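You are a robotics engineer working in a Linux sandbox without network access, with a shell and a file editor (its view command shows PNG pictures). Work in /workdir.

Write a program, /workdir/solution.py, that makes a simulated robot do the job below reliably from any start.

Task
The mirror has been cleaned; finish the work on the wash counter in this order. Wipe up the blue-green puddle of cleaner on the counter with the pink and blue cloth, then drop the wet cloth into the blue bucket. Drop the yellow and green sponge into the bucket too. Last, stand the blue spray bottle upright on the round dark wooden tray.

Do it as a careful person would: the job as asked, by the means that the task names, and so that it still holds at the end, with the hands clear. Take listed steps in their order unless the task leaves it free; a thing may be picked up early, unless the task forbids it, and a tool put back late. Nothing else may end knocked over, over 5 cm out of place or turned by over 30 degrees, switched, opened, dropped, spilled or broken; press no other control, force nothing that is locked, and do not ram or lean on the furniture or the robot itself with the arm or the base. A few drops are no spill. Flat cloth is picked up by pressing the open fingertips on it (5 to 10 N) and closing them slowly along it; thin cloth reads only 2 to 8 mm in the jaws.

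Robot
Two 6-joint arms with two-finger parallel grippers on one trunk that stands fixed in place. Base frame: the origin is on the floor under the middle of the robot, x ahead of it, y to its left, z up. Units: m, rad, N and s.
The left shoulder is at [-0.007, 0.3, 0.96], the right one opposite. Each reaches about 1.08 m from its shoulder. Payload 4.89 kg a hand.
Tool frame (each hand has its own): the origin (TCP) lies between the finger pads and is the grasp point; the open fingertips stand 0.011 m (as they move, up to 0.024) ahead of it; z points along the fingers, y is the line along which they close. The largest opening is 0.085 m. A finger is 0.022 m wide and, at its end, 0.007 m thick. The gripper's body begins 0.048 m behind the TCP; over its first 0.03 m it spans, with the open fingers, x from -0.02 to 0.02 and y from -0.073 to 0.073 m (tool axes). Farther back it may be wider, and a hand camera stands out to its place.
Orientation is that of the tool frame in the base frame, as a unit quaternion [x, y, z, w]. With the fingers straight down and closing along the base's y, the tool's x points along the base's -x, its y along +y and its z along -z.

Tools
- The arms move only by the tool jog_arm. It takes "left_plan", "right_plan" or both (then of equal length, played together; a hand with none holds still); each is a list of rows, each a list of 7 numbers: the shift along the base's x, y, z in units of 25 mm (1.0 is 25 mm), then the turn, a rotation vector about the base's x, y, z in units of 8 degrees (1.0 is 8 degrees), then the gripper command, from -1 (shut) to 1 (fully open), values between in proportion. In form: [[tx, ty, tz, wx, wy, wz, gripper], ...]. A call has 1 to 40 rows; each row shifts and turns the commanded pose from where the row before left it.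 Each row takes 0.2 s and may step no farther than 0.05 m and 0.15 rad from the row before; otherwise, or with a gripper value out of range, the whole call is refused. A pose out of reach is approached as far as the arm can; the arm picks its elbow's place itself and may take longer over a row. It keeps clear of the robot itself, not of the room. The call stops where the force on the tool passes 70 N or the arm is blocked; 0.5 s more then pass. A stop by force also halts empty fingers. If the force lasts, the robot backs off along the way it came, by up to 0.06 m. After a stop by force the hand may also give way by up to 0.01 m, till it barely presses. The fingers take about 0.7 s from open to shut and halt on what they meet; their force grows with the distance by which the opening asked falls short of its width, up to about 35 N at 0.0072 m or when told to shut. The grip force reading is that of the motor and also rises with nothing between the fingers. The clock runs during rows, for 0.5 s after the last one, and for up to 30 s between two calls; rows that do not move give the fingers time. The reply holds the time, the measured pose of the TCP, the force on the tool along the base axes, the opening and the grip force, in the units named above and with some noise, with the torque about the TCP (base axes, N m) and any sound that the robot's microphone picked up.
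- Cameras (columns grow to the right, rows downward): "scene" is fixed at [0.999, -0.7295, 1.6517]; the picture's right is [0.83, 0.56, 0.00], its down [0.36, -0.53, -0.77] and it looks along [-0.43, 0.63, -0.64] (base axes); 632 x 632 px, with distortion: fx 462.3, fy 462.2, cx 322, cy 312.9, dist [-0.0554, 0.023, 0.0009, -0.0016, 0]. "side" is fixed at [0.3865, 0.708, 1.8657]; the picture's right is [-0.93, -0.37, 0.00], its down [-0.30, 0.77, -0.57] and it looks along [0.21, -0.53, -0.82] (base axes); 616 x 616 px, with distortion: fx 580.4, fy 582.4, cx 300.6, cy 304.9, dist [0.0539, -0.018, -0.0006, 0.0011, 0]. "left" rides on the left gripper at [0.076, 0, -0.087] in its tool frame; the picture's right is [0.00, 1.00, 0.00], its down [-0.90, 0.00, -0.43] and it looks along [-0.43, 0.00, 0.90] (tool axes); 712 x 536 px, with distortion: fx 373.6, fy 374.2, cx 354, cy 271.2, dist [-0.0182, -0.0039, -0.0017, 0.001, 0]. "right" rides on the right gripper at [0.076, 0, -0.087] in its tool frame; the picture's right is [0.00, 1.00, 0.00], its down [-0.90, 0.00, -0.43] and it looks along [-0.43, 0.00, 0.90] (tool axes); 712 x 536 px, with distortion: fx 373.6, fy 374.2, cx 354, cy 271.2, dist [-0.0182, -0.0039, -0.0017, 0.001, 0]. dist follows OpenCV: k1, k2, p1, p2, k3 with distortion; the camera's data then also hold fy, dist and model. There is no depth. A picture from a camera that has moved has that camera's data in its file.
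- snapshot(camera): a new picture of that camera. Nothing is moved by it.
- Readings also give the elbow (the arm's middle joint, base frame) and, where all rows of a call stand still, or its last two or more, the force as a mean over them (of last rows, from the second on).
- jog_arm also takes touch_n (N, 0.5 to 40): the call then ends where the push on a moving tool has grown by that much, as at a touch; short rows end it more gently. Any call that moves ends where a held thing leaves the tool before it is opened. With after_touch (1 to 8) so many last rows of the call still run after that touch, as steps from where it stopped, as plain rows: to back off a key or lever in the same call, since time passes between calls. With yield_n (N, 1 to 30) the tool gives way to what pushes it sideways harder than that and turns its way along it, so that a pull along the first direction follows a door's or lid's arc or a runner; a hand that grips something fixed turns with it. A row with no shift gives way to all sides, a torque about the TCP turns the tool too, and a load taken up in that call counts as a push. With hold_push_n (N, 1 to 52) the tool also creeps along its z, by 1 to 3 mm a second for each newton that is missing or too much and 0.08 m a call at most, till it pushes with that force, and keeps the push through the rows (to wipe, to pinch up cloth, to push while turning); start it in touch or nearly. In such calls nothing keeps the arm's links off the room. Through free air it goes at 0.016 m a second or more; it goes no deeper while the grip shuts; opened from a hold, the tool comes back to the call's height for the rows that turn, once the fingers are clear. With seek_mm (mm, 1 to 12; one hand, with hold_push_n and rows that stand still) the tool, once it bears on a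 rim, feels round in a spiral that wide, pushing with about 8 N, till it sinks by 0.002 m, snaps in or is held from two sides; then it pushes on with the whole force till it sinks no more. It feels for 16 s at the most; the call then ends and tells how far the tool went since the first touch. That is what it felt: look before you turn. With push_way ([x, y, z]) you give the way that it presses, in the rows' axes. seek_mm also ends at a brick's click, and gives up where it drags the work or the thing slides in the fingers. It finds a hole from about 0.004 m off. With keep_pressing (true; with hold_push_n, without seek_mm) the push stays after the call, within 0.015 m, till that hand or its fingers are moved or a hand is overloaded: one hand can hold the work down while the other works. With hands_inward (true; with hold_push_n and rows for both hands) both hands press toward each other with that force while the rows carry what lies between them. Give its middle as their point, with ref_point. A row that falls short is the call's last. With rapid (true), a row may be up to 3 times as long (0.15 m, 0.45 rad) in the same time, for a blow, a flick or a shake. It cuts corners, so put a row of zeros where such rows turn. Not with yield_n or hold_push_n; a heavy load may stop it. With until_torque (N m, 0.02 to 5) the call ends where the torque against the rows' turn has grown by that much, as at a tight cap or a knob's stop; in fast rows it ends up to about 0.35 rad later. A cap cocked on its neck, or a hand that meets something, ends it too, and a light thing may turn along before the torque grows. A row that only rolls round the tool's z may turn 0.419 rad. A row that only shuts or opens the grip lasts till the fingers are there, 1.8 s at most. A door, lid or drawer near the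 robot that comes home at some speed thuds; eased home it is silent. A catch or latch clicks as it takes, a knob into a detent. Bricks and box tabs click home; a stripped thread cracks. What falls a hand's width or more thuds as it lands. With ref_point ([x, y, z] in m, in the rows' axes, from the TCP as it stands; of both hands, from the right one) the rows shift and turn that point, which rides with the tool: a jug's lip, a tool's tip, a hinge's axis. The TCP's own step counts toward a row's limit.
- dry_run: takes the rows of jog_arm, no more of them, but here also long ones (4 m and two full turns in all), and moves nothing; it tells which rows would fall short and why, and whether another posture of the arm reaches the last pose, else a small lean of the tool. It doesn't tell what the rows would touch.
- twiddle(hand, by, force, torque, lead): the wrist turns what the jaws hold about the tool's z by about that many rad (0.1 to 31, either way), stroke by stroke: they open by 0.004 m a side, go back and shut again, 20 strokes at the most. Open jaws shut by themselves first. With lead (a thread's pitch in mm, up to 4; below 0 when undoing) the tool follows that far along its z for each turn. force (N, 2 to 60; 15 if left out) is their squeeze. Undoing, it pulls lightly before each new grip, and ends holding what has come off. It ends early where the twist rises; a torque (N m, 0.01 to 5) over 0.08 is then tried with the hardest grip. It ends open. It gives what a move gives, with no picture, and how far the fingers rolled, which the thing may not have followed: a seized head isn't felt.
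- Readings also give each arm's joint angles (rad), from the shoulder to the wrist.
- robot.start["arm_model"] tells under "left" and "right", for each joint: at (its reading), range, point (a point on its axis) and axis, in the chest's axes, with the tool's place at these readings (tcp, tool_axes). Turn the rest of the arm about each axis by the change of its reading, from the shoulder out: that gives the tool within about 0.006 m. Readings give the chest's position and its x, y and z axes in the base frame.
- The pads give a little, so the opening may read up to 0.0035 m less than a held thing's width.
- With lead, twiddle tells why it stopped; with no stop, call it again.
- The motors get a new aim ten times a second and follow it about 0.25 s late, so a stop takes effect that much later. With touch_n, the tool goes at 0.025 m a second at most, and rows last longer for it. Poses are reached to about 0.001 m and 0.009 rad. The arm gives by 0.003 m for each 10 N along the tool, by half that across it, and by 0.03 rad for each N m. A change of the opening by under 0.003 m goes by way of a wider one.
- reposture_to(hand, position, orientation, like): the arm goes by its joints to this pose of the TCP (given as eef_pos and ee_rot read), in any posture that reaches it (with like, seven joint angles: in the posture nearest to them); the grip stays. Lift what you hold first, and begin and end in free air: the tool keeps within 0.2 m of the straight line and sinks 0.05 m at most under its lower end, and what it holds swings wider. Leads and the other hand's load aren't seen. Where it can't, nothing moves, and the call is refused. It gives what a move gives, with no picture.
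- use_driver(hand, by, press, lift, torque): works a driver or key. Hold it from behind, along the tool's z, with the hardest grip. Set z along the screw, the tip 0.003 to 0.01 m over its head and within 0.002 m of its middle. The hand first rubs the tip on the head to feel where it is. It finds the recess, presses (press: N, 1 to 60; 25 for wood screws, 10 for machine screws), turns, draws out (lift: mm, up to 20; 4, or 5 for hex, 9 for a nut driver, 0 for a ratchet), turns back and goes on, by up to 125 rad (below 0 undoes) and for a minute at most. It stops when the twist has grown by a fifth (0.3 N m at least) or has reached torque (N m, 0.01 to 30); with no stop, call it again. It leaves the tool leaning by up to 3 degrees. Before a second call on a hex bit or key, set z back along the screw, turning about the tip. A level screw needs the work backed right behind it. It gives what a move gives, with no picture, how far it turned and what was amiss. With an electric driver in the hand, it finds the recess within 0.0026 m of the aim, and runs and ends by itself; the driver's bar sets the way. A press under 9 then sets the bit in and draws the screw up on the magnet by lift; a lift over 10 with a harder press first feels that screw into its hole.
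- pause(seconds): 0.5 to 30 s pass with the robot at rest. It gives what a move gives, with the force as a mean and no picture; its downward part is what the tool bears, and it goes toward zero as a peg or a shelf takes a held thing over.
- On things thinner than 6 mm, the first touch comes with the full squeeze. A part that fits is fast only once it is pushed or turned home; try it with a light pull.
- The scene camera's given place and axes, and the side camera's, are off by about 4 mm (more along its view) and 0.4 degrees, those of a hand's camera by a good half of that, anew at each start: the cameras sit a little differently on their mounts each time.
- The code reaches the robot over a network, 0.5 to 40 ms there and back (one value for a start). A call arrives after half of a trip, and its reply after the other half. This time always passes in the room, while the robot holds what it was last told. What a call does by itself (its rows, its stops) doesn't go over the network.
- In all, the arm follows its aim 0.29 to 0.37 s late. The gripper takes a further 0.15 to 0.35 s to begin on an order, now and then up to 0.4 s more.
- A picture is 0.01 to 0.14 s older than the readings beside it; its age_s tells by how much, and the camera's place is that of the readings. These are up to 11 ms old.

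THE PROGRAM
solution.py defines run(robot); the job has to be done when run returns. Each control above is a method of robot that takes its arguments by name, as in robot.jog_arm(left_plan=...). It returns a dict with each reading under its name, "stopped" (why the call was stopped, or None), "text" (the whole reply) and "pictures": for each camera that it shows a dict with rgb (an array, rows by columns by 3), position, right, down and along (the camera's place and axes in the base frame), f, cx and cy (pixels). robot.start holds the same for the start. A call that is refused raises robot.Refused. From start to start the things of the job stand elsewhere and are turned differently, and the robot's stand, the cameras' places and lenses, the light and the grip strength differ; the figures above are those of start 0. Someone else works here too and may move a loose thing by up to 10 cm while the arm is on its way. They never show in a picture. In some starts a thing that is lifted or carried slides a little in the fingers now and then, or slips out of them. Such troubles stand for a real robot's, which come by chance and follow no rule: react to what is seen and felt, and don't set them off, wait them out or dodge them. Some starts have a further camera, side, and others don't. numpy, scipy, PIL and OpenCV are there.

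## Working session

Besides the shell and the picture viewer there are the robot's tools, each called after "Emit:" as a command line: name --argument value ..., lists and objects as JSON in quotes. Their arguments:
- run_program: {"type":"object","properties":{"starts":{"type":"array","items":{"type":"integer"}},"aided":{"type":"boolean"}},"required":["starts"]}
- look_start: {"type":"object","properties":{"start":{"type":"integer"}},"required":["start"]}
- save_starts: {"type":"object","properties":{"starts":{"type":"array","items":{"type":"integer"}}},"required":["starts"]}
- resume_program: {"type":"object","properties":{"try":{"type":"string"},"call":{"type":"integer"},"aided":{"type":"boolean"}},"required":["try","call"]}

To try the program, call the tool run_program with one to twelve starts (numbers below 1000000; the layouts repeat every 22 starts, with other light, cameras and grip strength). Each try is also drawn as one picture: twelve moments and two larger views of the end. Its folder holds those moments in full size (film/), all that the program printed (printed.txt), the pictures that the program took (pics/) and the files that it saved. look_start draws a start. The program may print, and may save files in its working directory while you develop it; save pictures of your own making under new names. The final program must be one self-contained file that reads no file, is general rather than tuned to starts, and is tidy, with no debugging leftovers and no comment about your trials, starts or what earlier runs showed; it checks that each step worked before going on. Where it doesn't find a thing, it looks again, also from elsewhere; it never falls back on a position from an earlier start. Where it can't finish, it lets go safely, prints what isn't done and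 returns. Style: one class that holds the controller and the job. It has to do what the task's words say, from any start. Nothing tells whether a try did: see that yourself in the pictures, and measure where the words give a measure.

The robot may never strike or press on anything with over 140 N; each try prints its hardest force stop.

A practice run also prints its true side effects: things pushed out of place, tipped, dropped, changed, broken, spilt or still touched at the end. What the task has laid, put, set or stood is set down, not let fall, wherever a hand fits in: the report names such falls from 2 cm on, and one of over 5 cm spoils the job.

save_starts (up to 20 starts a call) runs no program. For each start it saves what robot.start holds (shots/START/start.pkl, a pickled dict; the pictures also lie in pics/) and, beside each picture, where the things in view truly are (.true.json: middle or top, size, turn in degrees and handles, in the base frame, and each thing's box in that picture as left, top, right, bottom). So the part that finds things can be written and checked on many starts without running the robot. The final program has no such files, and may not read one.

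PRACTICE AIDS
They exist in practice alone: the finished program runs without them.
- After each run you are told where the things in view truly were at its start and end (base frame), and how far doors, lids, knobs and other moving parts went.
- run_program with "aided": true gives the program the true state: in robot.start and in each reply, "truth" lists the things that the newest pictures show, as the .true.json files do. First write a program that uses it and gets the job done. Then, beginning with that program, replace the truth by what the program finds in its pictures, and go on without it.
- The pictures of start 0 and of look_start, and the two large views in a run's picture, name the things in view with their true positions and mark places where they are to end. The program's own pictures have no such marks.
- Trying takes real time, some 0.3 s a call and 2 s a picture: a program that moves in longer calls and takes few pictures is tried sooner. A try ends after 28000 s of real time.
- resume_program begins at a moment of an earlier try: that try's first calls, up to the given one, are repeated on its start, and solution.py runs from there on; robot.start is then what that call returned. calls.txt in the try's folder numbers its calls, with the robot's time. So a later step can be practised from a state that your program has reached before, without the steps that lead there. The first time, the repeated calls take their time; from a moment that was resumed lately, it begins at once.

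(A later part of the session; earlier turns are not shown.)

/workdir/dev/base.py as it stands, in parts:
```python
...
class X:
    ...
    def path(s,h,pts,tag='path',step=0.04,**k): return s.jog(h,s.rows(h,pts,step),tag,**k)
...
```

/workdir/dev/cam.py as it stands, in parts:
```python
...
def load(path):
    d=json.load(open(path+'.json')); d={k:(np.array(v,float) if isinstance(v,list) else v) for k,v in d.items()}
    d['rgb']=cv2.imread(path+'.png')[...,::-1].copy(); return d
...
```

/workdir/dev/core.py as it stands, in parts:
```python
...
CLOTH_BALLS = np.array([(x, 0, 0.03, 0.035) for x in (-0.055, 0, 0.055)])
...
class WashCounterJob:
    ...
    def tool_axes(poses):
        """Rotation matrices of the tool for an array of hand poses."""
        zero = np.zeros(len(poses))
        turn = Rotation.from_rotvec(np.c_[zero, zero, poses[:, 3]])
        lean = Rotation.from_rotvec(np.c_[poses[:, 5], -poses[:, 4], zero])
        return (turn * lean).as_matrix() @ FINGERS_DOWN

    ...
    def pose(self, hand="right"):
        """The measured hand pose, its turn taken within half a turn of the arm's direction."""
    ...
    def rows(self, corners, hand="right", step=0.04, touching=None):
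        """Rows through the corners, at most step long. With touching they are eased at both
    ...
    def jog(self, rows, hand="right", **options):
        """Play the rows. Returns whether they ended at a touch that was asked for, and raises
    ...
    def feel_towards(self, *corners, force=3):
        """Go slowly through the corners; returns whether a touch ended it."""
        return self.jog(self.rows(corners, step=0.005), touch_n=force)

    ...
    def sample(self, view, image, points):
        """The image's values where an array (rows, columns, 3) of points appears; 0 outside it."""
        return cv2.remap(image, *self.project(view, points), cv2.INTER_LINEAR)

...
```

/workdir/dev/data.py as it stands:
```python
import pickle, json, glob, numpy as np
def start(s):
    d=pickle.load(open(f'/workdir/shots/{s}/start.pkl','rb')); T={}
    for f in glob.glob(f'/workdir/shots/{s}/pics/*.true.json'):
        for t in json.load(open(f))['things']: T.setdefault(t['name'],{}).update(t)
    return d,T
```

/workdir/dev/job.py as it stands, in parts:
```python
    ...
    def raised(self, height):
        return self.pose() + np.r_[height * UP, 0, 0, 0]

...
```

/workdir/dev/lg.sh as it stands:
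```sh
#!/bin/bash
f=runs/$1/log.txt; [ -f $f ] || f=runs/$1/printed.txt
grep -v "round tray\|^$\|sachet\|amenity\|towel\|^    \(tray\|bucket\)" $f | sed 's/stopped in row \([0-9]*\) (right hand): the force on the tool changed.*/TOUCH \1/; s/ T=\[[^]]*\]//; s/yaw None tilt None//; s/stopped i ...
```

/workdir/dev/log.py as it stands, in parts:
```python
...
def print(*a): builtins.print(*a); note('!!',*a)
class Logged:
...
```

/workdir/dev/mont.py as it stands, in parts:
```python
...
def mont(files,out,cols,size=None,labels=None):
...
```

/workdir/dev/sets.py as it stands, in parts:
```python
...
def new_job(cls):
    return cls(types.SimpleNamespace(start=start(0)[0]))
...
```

View /workdir/view/b.png

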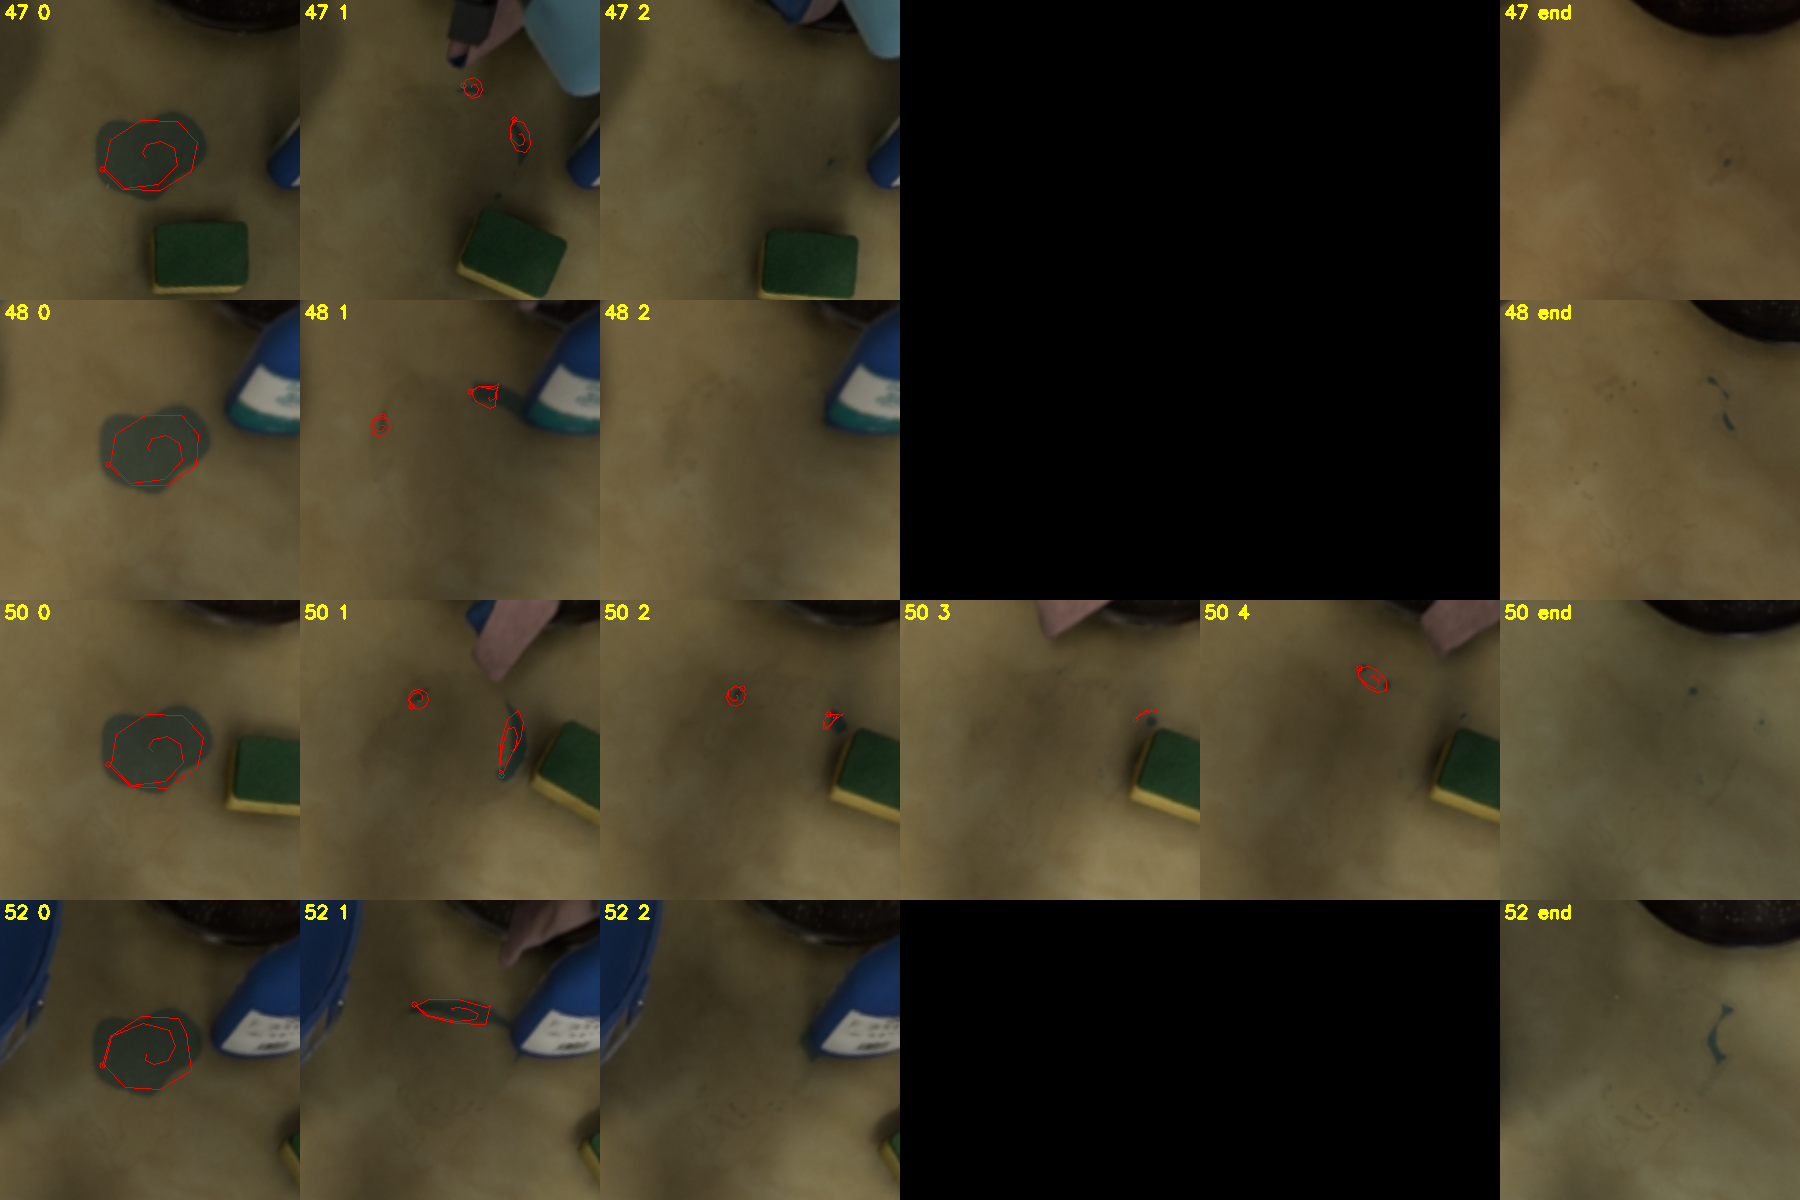

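View /workdir/view/a.png

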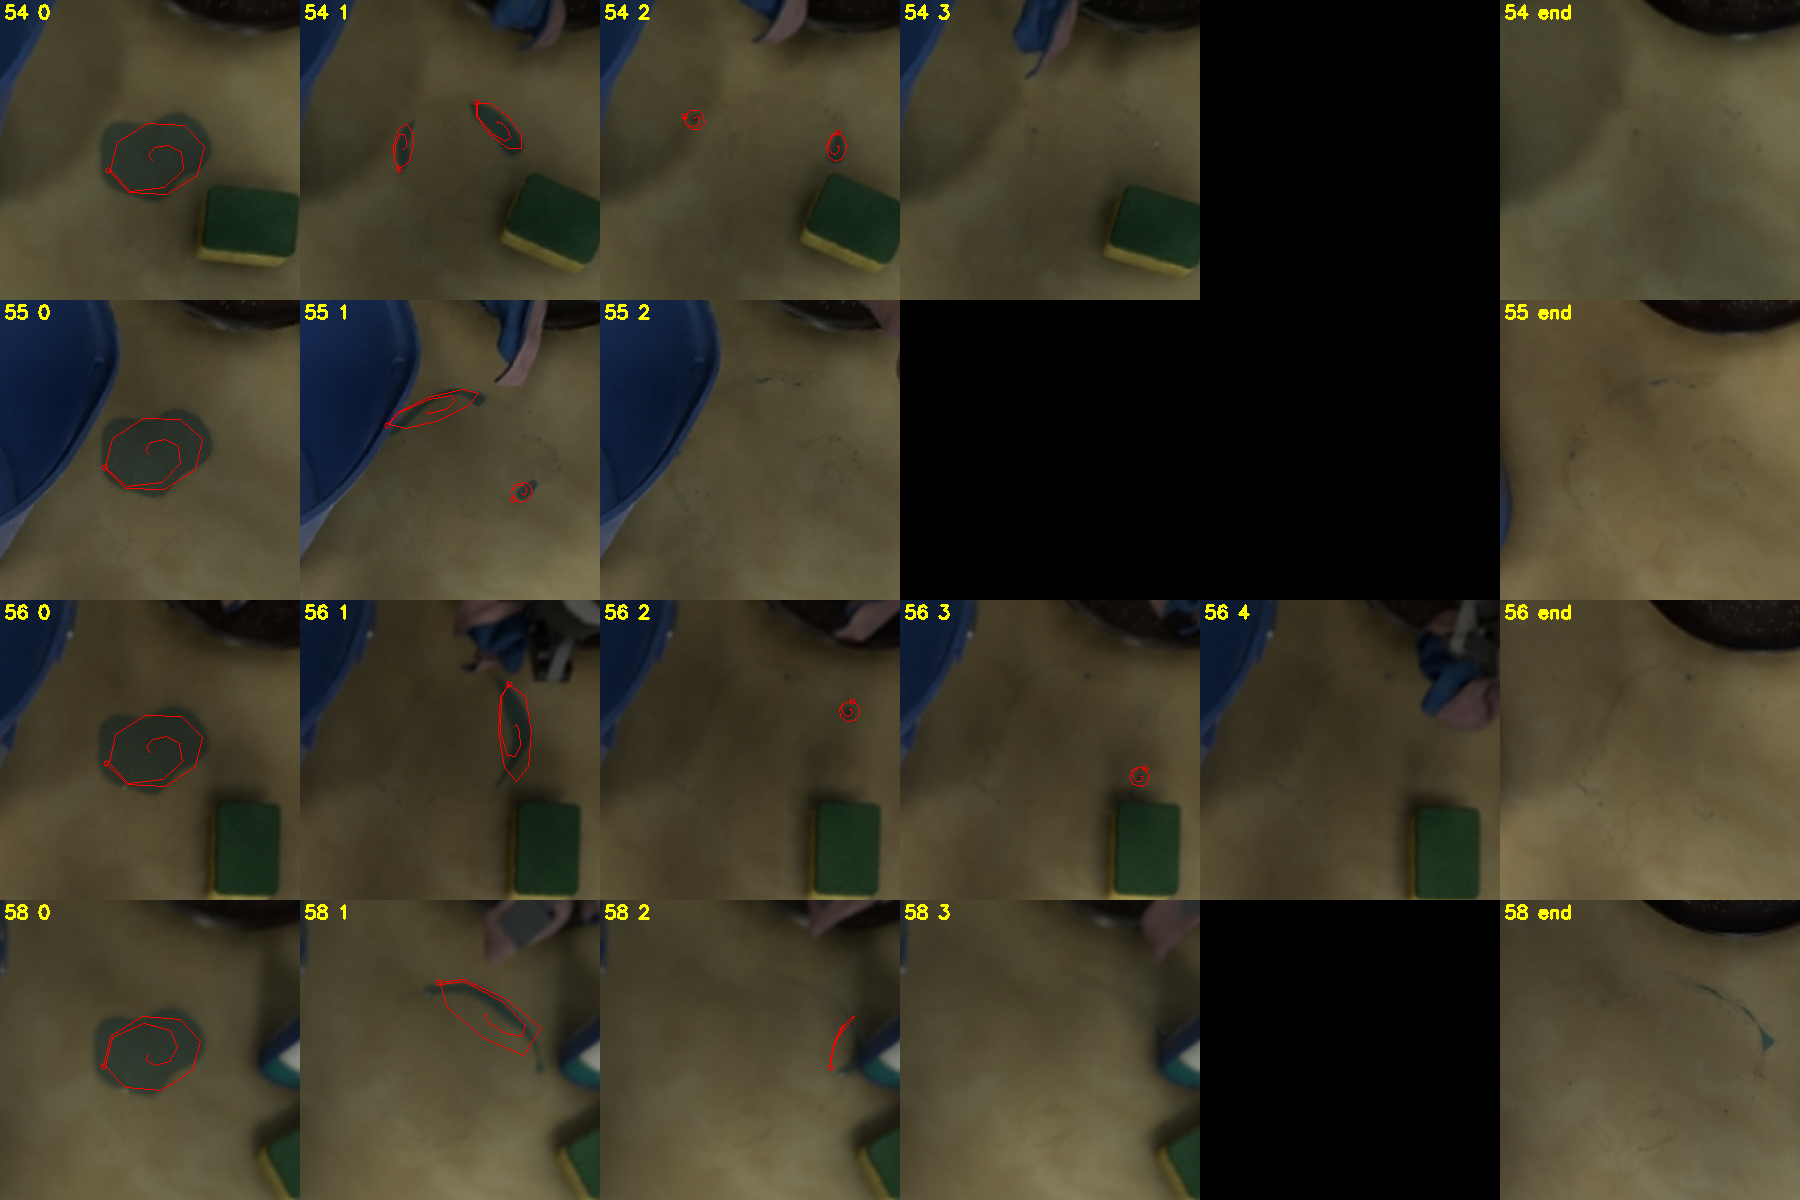

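```bash
cd /workdir; for r in runs/009_*; do echo $r $(grep -o "([0-9]*s)" $r/log.txt | tr -d '(s)' | paste -sd+ | bc) $(stat -c %y $r/log.txt $r/reading_003.pkl | cut -c12-19); done; dev/lg.sh 009_start52 1 60; cat runs/009_start52/calls.txt | head -30
```

```text
runs/009_start47 21:05:58 20:07:09
runs/009_start48 21:10:57 20:08:33
runs/009_start50 21:31:26 20:07:06
runs/009_start52 20:57:00 20:07:11
runs/009_start54 21:14:51 20:08:31
runs/009_start55 21:02:09 20:08:31
runs/009_start56 21:14:00 20:07:10
runs/009_start58 21:14:11 20:08:33
#1 l8 t=2.4 (5s) [0.3807, 0.1403, 1.4202] F=[0.3, -0.6, -0.4] w=0.0851/0.0   
#2 r8 t=4.7 (5s) [0.4797, -0.2001, 1.4205] F=[-0.4, 0.1, 0.8] w=0.0853/0.0   
  TRUE#3 cleaning cloth [ 0.869 -0.154  0.817] 
  TRUE#3 bucket [0.613 0.22  0.932] yaw -118.0 tilt 0
  TRUE#3 sponge [ 0.521 -0.245  0.816] 
  TRUE#3 glass cleaner spray [ 0.647 -0.172  0.935] yaw 93.0 tilt 0
    bottle [ 0.643 -0.173  1.638] 0.78
    sponge [ 0.522 -0.248  2.119] 0.89
    cloth [ 0.86  -0.152  0.82 ]
    wet left 1951 [(1951, [0.626, -0.051])]
    posture [ 0.86  -0.152  0.82  -0.013  0.046  0.   ] 0.030
#5 r19 t=11.2 (12s) [0.8565, -0.1503, 0.9715] F=[-0.8, 0.3, -0.2] w=0.0853/0.0   
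    bottle [ 0.643 -0.165  1.629] 0.80
    sponge [ 0.519 -0.243  2.113] 0.90
    cloth [ 0.862 -0.151  0.82 ]
    posture [ 0.862 -0.151  0.82  -0.007  0.04   0.   ] 0.030
#10 r6 t=15.7 (7s) [0.8611, -0.1529, 0.8688] F=[0.0, 0.1, 0.6] w=0.0853/0.0   
    cloth [ 0.865 -0.156  0.82 ]
    posture [ 0.865 -0.156  0.82  -0.01   0.041  0.   ] 0.034
#12 r1 t=17.1 (3s) [0.8652, -0.1563, 0.8694] F=[0.8, -0.2, 0.7] w=0.0853/0.2   
#13 r15 t=20.2 (24s) [0.8656, -0.1557, 0.8222] F=[-1.8, 0.3, 2.9] w=0.0853/0.2 {'touch_n': 4} TOUCH 13
#14 r12 t=25.5 (100s) [0.8657, -0.1556, 0.8355] F=[0.0, -1.4, 5.4] w=0.0122/34.6 {'hold_push_n': 6}  
#15 r7 t=27.6 (49s) [0.8594, -0.1575, 0.9677] F=[-0.2, -0.1, -0.1] w=0.0119/33.8   
    path [[0.61, -0.002], [0.641, -0.01], [0.662, -0.044], [0.66, -0.083], [0.644, -0.092], [0.605, -0.097], [0.585, -0.064], [0.587, -0.026], [0.61, -0.004], [0.641, -0.012], [0.655, -0.046], [0.648,
    posture [ 0.604 -0.04   0.828  0.435  0.395 -0.454] 0.025
#16 r20 t=35.0 (159s) [0.5967, -0.0102, 0.9081] F=[-0.1, -0.5, -0.2] w=0.0119/33.2   
  TRUE#17 cleaning cloth [ 0.612 -0.011  0.883] 
    bottle [ 0.644 -0.167  1.67 ] 0.79
    sponge [ 0.518 -0.247  2.146] 0.94
#21 r3 t=39.2 (107s) [0.5985, -0.0129, 0.8628] F=[1.0, 0.0, -1.6] w=0.0119/33.5   
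#22 r13 t=41.5 (122s) [0.5953, -0.0119, 0.8321] F=[0.0, -0.2, 2.3] w=0.0119/33.1 {'touch_n': 3} TOUCH 9
#23 r30 t=48.2 (288s) [0.6038, -0.0413, 0.8313] F=[-1.3, -1.8, 6.6] w=0.0119/32.1 {'hold_push_n': 5}  
#24 r4 t=49.7 (46s) [0.603, -0.0406, 0.9047] F=[0.3, 1.2, 0.6] w=0.0119/32.9   
    posture [ 0.603 -0.041  1.119  0.392  0.303 -0.351] 0.041
#25 r12 t=54.0 (107s) [0.6037, -0.0409, 1.1187] F=[0.0, -1.0, -0.3] w=0.0119/33.3   
  TRUE#26 cleaning cloth [ 0.616 -0.04   1.091] 
    bottle [ 0.644 -0.172  1.606] 0.90
    sponge [ 0.519 -0.243  2.11 ] 0.90
    wet left 518 [(518, [0.667, -0.063])]
    path [[0.675, -0.015], [0.663, -0.027], [0.655, -0.058], [0.654, -0.09], [0.674, -0.096], [0.672, -0.092], [0.681, -0.062], [0.681, -0.031], [0.674, -0.017], [0.664, -0.029], [0.657, -0.059], [0.6
    posture [ 0.644 -0.046  0.828  3.044 -0.841  0.22 ] 0.017
#30 r39 t=69.8 (328s) [0.6489, -0.0157, 0.9082] F=[-0.3, -0.3, -0.5] w=0.0107/29.7   
  TRUE#31 cleaning cloth [ 0.663 -0.025  0.883] 
    bottle [ 0.644 -0.167  1.626] 0.80
    sponge [ 0.518 -0.247  2.149] 0.94
#35 r3 t=73.8 (82s) [0.6479, -0.0156, 0.8628] F=[0.0, -0.4, -0.2] w=0.0107/29.4   
#36 r13 t=76.2 (92s) [0.6483, -0.0155, 0.8322] F=[-0.5, 0.0, 2.5] w=0.0107/29.5 {'touch_n': 3} TOUCH 9
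#37 r25 t=81.9 (217s) [0.6439, -0.0479, 0.8299] F=[0.2, -1.1, 5.8] w=0.0107/30.5 {'hold_push_n': 5}  
#38 r4 t=83.4 (50s) [0.6434, -0.0471, 0.9041] F=[0.3, -0.3, 0.2] w=0.0107/30.1   
    posture [ 0.786 -0.118  0.958  2.941 -0.291  0.124] 0.040
#39 r18 t=88.8 (111s) [0.7852, -0.1168, 0.9564] F=[-0.6, 0.5, -1.1] w=0.0107/30.0   
  TRUE#40 cleaning cloth [ 0.786 -0.122  0.926] 
    bottle [ 0.643 -0.165  1.614] 0.73
    sponge [ 0.52  -0.243  2.107] 0.90
    wet left 7 []
#44 l14 t=97.1 (153s) [0.3401, 0.4995, 1.421] F=[-0.1, 0.3, -0.2] w=0.0851/0.1   
    posture [ 0.603  0.219  0.986  3.045 -0.326 -0.031] 0.016
#45 r21 t=103.1 (130s) [0.6029, 0.2184, 1.1809] F=[1.3, 0.1, 0.1] w=0.0107/29.0   
  TRUE#46 cleaning cloth [0.605 0.217 1.15 ] 
    bottle [ 0.645 -0.169  1.604] 0.82
1 2.4 s jog_arm
2 4.7 s jog_arm
3 4.7 s snapshot
4 4.8 s snapshot
5 11.2 s jog_arm
6 11.2 s snapshot
7 11.4 s snapshot
8 11.5 s snapshot
9 11.6 s snapshot
10 15.7 s jog_arm
11 15.8 s snapshot
12 17.1 s jog_arm
13 20.2 s jog_arm
14 25.5 s jog_arm
15 27.6 s jog_arm
16 35.0 s jog_arm
17 35.0 s snapshot
18 35.2 s snapshot
19 35.3 s snapshot
20 35.5 s snapshot
21 39.2 s jog_arm
22 41.5 s jog_arm
23 48.2 s jog_arm
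24 49.7 s jog_arm
25 54.0 s jog_arm
26 54.0 s snapshot
27 54.2 s snapshot
28 54.3 s snapshot
29 54.5 s snapshot
30 69.8 s jog_armbash: bc: command not found
bash: bc: command not found
bash: bc: command not found
bash: bc: command not found
bash: bc: command not found
bash: bc: command not found
bash: bc: command not found
bash: bc: command not found
```

```bash
cd /workdir; grep -n "^#1[0-9] " runs/009_start56/log.txt | cut -c1-150; cat > dev/xbase.py <<'E'


def resumed(robot, s, held=None):
    st=pickle.load(open(f'/workdir/shots/{s%22}/start.pkl','rb')) if False else None
    r=Logged(robot)
    r.start={'pictures':{'scene':0},'arm_model':ARM,'chest position':[0,0,0.96],**{k:v for k,v in robot.start.items() if k not in('pictures',)}}
    j=WashCounterJob(r); j.held=held
    if held: j.grip['right']=-1.0
    if held=='cloth': j.load=CLOTH_BALLS
    return j
ARM={'left':{'point':[[-0.007,0.3,0.0]]},'right':{'point':[[-0.007,-0.3,0.0]]}}
E
python3 - <<'E'
import pickle
for s in (0,12):
    d=pickle.load(open(f'/workdir/shots/{s}/start.pkl','rb')); print(d['chest position'],d['arm_model']['right']['point'][0],d['arm_model']['left']['point'][0])
E
cat > dev/e7.py <<'E'
def stroke(j,path,step,force=5,turn=0.0,aside=(0.80,-0.14)):
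    P=[np.r_[p,0.83,turn,0,0] for p in path]
    j.jog(j.rows([P[0]+np.r_[0,0,0.07,0,0,0],P[0]+np.r_[0,0,0.025,0,0,0]],step=0.035))
    j.feel_towards(P[0]-np.r_[0,0,0.025,0,0,0])
    for p in P: p[2]=j.pose()[2]
    j.jog(j.rows(P[1:],step=step),hold_push_n=force,push_way=[0,0,-1])
    j.robot.snapshot(camera='left')
    j.jog(j.rows([j.raised(0.08),np.r_[aside,0.93,turn,0,0]],step=0.04))
    j.robot.snapshot(camera='left')
def circles(c,r,n): 
    t=np.linspace(0,2*np.pi*n,int(8*n)+1); return np.vstack([c,c+r*np.c_[np.cos(t),np.sin(t)],c])
def run(robot):
    j=resumed(robot,56,'cloth'); c=np.array([0.629,-0.051])
    stroke(j,circles(c,0.008,2),0.009)
    stroke(j,circles(c,0.018,2),0.009)
    stroke(j,circles(c,0.03,2),0.012)
E
cat dev/core.py dev/job.py dev/log.py dev/xbase.py dev/e7.py > solution.py
```

```text
22:#10 r6 t=18.1 (8s) [0.8685, -0.1619, 0.8704] F=[0.2, -0.2, 0.0] T=[-0.02, -0.01, -0.01] w=0.0851/0.2   
25:#12 r15 t=21.6 (26s) [0.8681, -0.1633, 0.826] F=[1.0, 0.6, 2.1] T=[-0.02, 0.13, 0.0] w=0.0851/1.0 {'touch_n': 4} stopped in row 12 (right hand): th
26:#13 r12 t=25.7 (72s) [0.8683, -0.1641, 0.8351] F=[-1.4, 0.3, 5.7] T=[0.02, 0.1, 0.04] w=0.0115/33.3 {'hold_push_n': 6}  
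27:#14 r8 t=27.9 (45s) [0.879, -0.2326, 0.9388] F=[0.3, 0.2, 0.6] T=[0.0, -0.05, 0.0] w=0.0115/33.0   
30:#15 r37 t=38.9 (270s) [0.6, -0.0108, 0.9081] F=[-0.3, 0.1, 0.5] T=[0.1, 0.04, -0.19] w=0.0109/31.6   
[-0.0001, -0.0, 0.9598] [0.06, -0.42, 0.0] [0.06, 0.42, 0.0]
[-0.0001, 0.0001, 0.96] [0.06, -0.42, 0.0] [0.06, 0.42, 0.0]
```

```bash
cd /workdir; sed -i "s/^ARM=.*/ARM={'left':{'point':[[0.06,0.42,0.0]]},'right':{'point':[[0.06,-0.42,0.0]]}}/; /if False else None/d" dev/xbase.py; grep "posture" runs/009_start56/log.txt | head -12; grep "posture" runs/009_start54/log.txt | head -8;  grep -n "^#1[0-9] " runs/009_start54/log.txt | cut -c1-150; grep "posture" runs/009_start55/log.txt | head -8;  grep -n "^#1[0-9] " runs/009_start55/log.txt | cut -c1-150
```

```text
    posture [ 0.868 -0.163  0.82  -1.399 -0.783  0.   ] 0.027
    posture [ 0.869 -0.163  0.82  -1.409 -0.784  0.   ] 0.027
    posture [ 0.868 -0.163  0.82  -1.404 -0.783  0.   ] 0.027
    posture [ 0.609 -0.045  0.828  1.522 -0.066 -0.502] 0.024
    posture [ 0.667 -0.073  0.974  1.526 -0.061 -0.475] 0.044
    posture [ 0.657 -0.104  0.828  1.652 -0.397  0.186] 0.016
    posture [ 0.739 -0.131  0.965  1.653 -0.391  0.173] 0.056
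    posture [ 0.655 -0.136  0.828  2.259 -0.744  0.03 ] 0.026
    posture [ 0.731 -0.149  0.967  2.249 -0.577  0.023] 0.049
    posture [ 0.61  -0.128  0.828  1.096 -0.617  0.031] 0.020
    posture [ 0.651 -0.135  0.936  1.091 -0.56   0.03 ] 0.043
    posture [ 0.609  0.217  0.987  2.391 -0.264 -0.234] 0.015
    posture [ 0.927 -0.146  0.82  -1.647 -0.78   0.   ] 0.024
    posture [ 0.934 -0.143  0.82  -1.658 -0.803  0.   ] 0.024
    posture [ 0.935 -0.13   0.82  -1.703 -0.884  0.   ] 0.024
    posture [ 0.669 -0.047  0.828 -0.171  0.147 -0.077] 0.023
    posture [ 0.753 -0.078  0.991 -0.168  0.146 -0.084] 0.093
    posture [ 0.706 -0.089  0.828 -1.13   0.342  0.042] 0.024
    posture [ 0.679 -0.001  0.828 -0.68   0.085  0.191] 0.030
    posture [ 0.766 -0.051  0.985 -0.681  0.081  0.186] 0.063
22:#10 r6 t=18.8 (7s) [0.9329, -0.1421, 0.8692] F=[0.0, -1.5, -0.4] T=[-0.03, -0.02, 0.0] w=0.0853/0.0   
25:#12 r6 t=21.6 (5s) [0.936, -0.1297, 0.87] F=[0.1, 0.1, 0.9] T=[-0.02, 0.01, -0.02] w=0.0853/0.0   
26:#13 r15 t=24.6 (25s) [0.9358, -0.131, 0.8243] F=[-0.3, -0.2, 2.8] T=[-0.03, 0.01, 0.0] w=0.0853/0.3 {'touch_n': 4} stopped in row 12 (right hand): 
27:#14 r12 t=29.8 (80s) [0.9362, -0.1316, 0.832] F=[0.0, -1.1, 6.1] T=[0.05, 0.0, 0.01] w=0.0089/26.8 {'hold_push_n': 6}  
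28:#15 r8 t=32.0 (44s) [0.9248, -0.2043, 0.9312] F=[0.0, -0.8, 0.4] T=[0.01, 0.0, 0.01] w=0.0085/26.7   
31:#16 r26 t=40.4 (219s) [0.6617, -0.0201, 0.9072] F=[-0.9, -0.2, -0.3] T=[0.05, -0.01, -0.08] w=0.0081/25.3   
    posture [ 0.881 -0.144  0.82  -1.433 -0.738  0.   ] 0.030
    posture [ 0.883 -0.145  0.82  -1.444 -0.731  0.   ] 0.030
    posture [ 0.884 -0.136  0.82  -1.449 -0.781  0.   ] 0.030
    posture [ 0.617 -0.057  0.828 -0.616  0.087  0.365] 0.028
    posture [ 0.71  -0.087  0.986 -0.616  0.081  0.366] 0.066
    posture [ 0.657 -0.037  0.828  1.174  0.477 -0.344] 0.025
    posture [ 0.583 -0.126  0.828  1.35   0.023 -0.097] 0.047
    posture [ 0.598 -0.127  1.048  1.348  0.036 -0.099] 0.041
22:#10 r7 t=19.8 (8s) [0.8826, -0.1453, 0.8703] F=[0.7, -0.6, -0.2] T=[0.01, 0.0, 0.02] w=0.0852/0.1   
25:#12 r3 t=21.6 (3s) [0.8847, -0.1353, 0.8703] F=[0.0, 0.0, -0.5] T=[0.04, 0.01, 0.0] w=0.0852/0.0   
26:#13 r15 t=24.6 (19s) [0.8837, -0.1355, 0.8237] F=[-0.7, -0.2, 1.8] T=[-0.01, 0.0, -0.01] w=0.0852/0.0 {'touch_n': 4} stopped in row 12 (right hand)
27:#14 r12 t=30.3 (88s) [0.8844, -0.1353, 0.833] F=[0.6, 0.0, 5.6] T=[0.05, -0.06, 0.0] w=0.0089/22.7 {'hold_push_n': 6}  
28:#15 r8 t=32.6 (48s) [0.8916, -0.2063, 0.937] F=[1.1, 0.9, 0.0] T=[0.01, -0.02, -0.03] w=0.0085/21.5   
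31:#16 r22 t=40.4 (159s) [0.6034, -0.0078, 0.9078] F=[0.3, 0.3, -0.8] T=[-0.05, 0.05, -0.05] w=0.0079/20.7   
```

```bash
cd /workdir; cat > dev/e7.py <<'E'
def stroke(j,path,step,force=5,aside=(0.79,-0.10)):
    A=np.array([-0.171,0.147,-0.077]); off=-0.035*j.tool_axes(np.r_[0,0,0,A][None])[0,:2,2]
    P=[np.r_[p+off,0.83,A] for p in path]
    j.jog(j.rows([P[0]+np.r_[0,0,0.07,0,0,0],P[0]+np.r_[0,0,0.02,0,0,0]],step=0.035))
    j.feel_towards(P[0]-np.r_[0,0,0.025,0,0,0])
    for p in P: p[2]=j.pose()[2]
    j.jog(j.rows(P[1:],step=step),hold_push_n=force,push_way=[0,0,-1])
    j.robot.snapshot(camera='left')
    j.jog(j.rows([j.raised(0.07),np.r_[aside,0.96,A]],step=0.04))
    j.robot.snapshot(camera='left')
def circles(c,r,n): 
    t=np.linspace(0,2*np.pi*n,int(8*n)+1); return np.vstack([c,c+r*np.c_[np.cos(t),np.sin(t)],c])
def run(robot):
    j=resumed(robot,54,'cloth'); c=np.array([0.677,-0.052])
    stroke(j,circles(c,0.008,2),0.009)
    stroke(j,circles(c,0.018,2),0.009)
    stroke(j,circles(c,0.03,2),0.012)
E
cat > dev/t_exp.py <<'E'
import sys,glob; sys.path.insert(0,'/workdir/dev')
from sets import *; from full import S; from mont import mont; import cv2
W=pickle.load(open('/workdir/dev/worlds.pkl','rb')); ims=[]; labs=[]
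for run in sys.argv[2:]:
    s=int(re.search(r'start(\d+)',run).group(1)); j=new_job(S.WashCounterJob); c=W[s%22]['puddle'].mean(0)
    xs,ys=np.meshgrid(np.linspace(0.14,-0.14,280),np.linspace(0.14,-0.14,280),indexing='ij'); pts=np.dstack([c[0]+xs,c[1]+ys,0*xs+0.8])
    for p in sorted(glob.glob(f'/workdir/runs/{run}/pics/*_left.png')):
        if '/000_' in p: continue
        v=load(p[:-4]); v={**v,**{k:np.array(v[k],float) for k in('position','right','down','along','dist')}}
        im=j.sample(v,v['rgb'],pts)[...,::-1]; im=np.clip(im*(140/np.median(im[...,1])),0,255).astype(np.uint8).copy()
        P=W[s%22]['puddle']; m=np.zeros((280,280),np.uint8); q=np.c_[140-(P[:,1]-c[1])*1000,140-(P[:,0]-c[0])*1000].astype(int); m[q[:,1],q[:,0]]=1
        cs=cv2.findContours(cv2.morphologyEx(m,cv2.MORPH_CLOSE,np.ones((7,7),np.uint8)),cv2.RETR_EXTERNAL,cv2.CHAIN_APPROX_NONE)[0]; cv2.drawContours(im,cs,-1,(0,0,255),1)
        ims.append(im); labs.append(run[:3]+' '+p.split('/')[-1][:3])
mont(ims,'/workdir/view/a.png',int(sys.argv[1]),labels=labs)
E
cat dev/core.py dev/job.py dev/log.py dev/xbase.py dev/e7.py > solution.py
```

```text
(no output)
```

Emit:
resume_program --try "009_start54" --call 16

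```text
start 54: the program ran to its end; ended at 74 s after 18 calls; force stops 0; side effects: cloth is still touched; picture: runs/010_start54/film.png
truly, at the start (base frame, m): cleaning cloth middle [0.936, -0.146, 0.818]; bucket middle [0.672, 0.232, 0.932], turned -178.0 degrees; sponge middle [0.596, -0.143, 0.816]; glass cleaner spray middle [0.663, -0.299, 0.935], turned -132.0 degrees; round tray top [0.942, -0.145, 0.805], turned -90.0 degrees; glass cleaner spray trigger middle [0.687, -0.272, 1.025], turned to -0.0 degrees (shut 0.0, open 20.0)
truly, at the end (base frame, m): cleaning cloth middle [0.803, -0.102, 0.938]; bucket middle [0.672, 0.232, 0.932], turned -178.0 degrees; sponge middle [0.6, -0.152, 0.816]; glass cleaner spray middle [0.663, -0.299, 0.935], turned -132.0 degrees; round tray top [0.942, -0.145, 0.805], turned -90.0 degrees; glass cleaner spray trigger middle [0.687, -0.272, 1.025], turned to -0.0 degrees (shut 0.0, open 20.0); round tray middle [0.942, -0.145, 0.815], turned -90.0 degrees; shower cap sachet middle [1.156, -0.094, 0.808]; amenity box lid middle [1.188, -0.16, 0.859], turned to -0.0 degrees (shut 0.0, open 100.0); cotton buds sachet middle [1.159, -0.23, 0.808]; amenity box middle [1.195, -0.16, 0.828], turned -90.0 degrees; towel ring middle [0.46, -0.2, 0.67], turned to 0.0 degrees (shut 0.0, open 100.0)
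truly, parts that move: glass cleaner spray trigger turns from 0 (shut) to 20 (open) degrees: -0 at the start, -0 to -0 on the way, -0 at the end; amenity box lid turns from 0 (shut) to 100 (open) degrees: -0 at the start, -0 to -0 on the way, -0 at the end; basin stopper slides from 0 (shut) to 13 (open) mm: 13 at the start, 13 to 13 on the way, 13 at the end; towel ring turns from 0 (shut) to 100 (open) degrees: 0 at the start, 0 to 0 on the way, 0 at the end; bucket handle turns from 93 (shut) to -93 (open) degrees: 93 at the start, 93 to 93 on the way, 93 at the end
```

```bash
cd /workdir; dev/lg.sh 010_start54; python3 dev/t_exp.py 6 010_start54
```

```text
#1 r3 t=41.7 (33s) [0.672, -0.049, 0.8505] F=[-0.2, 0.1, 0.1] w=0.0081/26.1   
#2 r10 t=43.4 (64s) [0.6726, -0.0481, 0.8346] F=[0.4, 0.6, 1.8] w=0.0081/26.1 {'touch_n': 3} TOUCH 6
#3 r13 t=46.6 (107s) [0.673, -0.0489, 0.8331] F=[1.6, -0.4, 4.9] w=0.0081/25.5 {'hold_push_n': 5}  
#5 r6 t=48.4 (47s) [0.7882, -0.0995, 0.958] F=[0.0, -1.2, -0.3] w=0.0081/25.3   
#7 r6 t=50.3 (34s) [0.6726, -0.0471, 0.8511] F=[-0.2, 0.5, -0.1] w=0.0081/25.3   
#8 r10 t=51.9 (35s) [0.6735, -0.0487, 0.8348] F=[-0.3, 0.2, 2.6] w=0.0081/25.3 {'touch_n': 3} TOUCH 6
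#9 r29 t=58.4 (172s) [0.6729, -0.0494, 0.8339] F=[1.2, -0.2, 5.0] w=0.0081/26.2 {'hold_push_n': 5}  
#11 r6 t=60.5 (38s) [0.7891, -0.0996, 0.9566] F=[-0.2, -0.1, 0.2] w=0.0081/25.8   
#13 r6 t=62.4 (27s) [0.673, -0.0483, 0.8496] F=[0.7, -0.1, 0.4] w=0.0081/26.5   
#14 r10 t=64.1 (32s) [0.6725, -0.048, 0.8346] F=[0.8, -0.4, 3.5] w=0.0081/25.5 {'touch_n': 3} TOUCH 6
#15 r36 t=71.9 (197s) [0.6732, -0.0481, 0.8335] F=[1.7, -0.3, 5.5] w=0.0081/26.0 {'hold_push_n': 5}  
#17 r6 t=73.7 (33s) [0.7898, -0.0978, 0.9565] F=[-0.5, 0.8, -1.3] w=0.0081/25.7   
```

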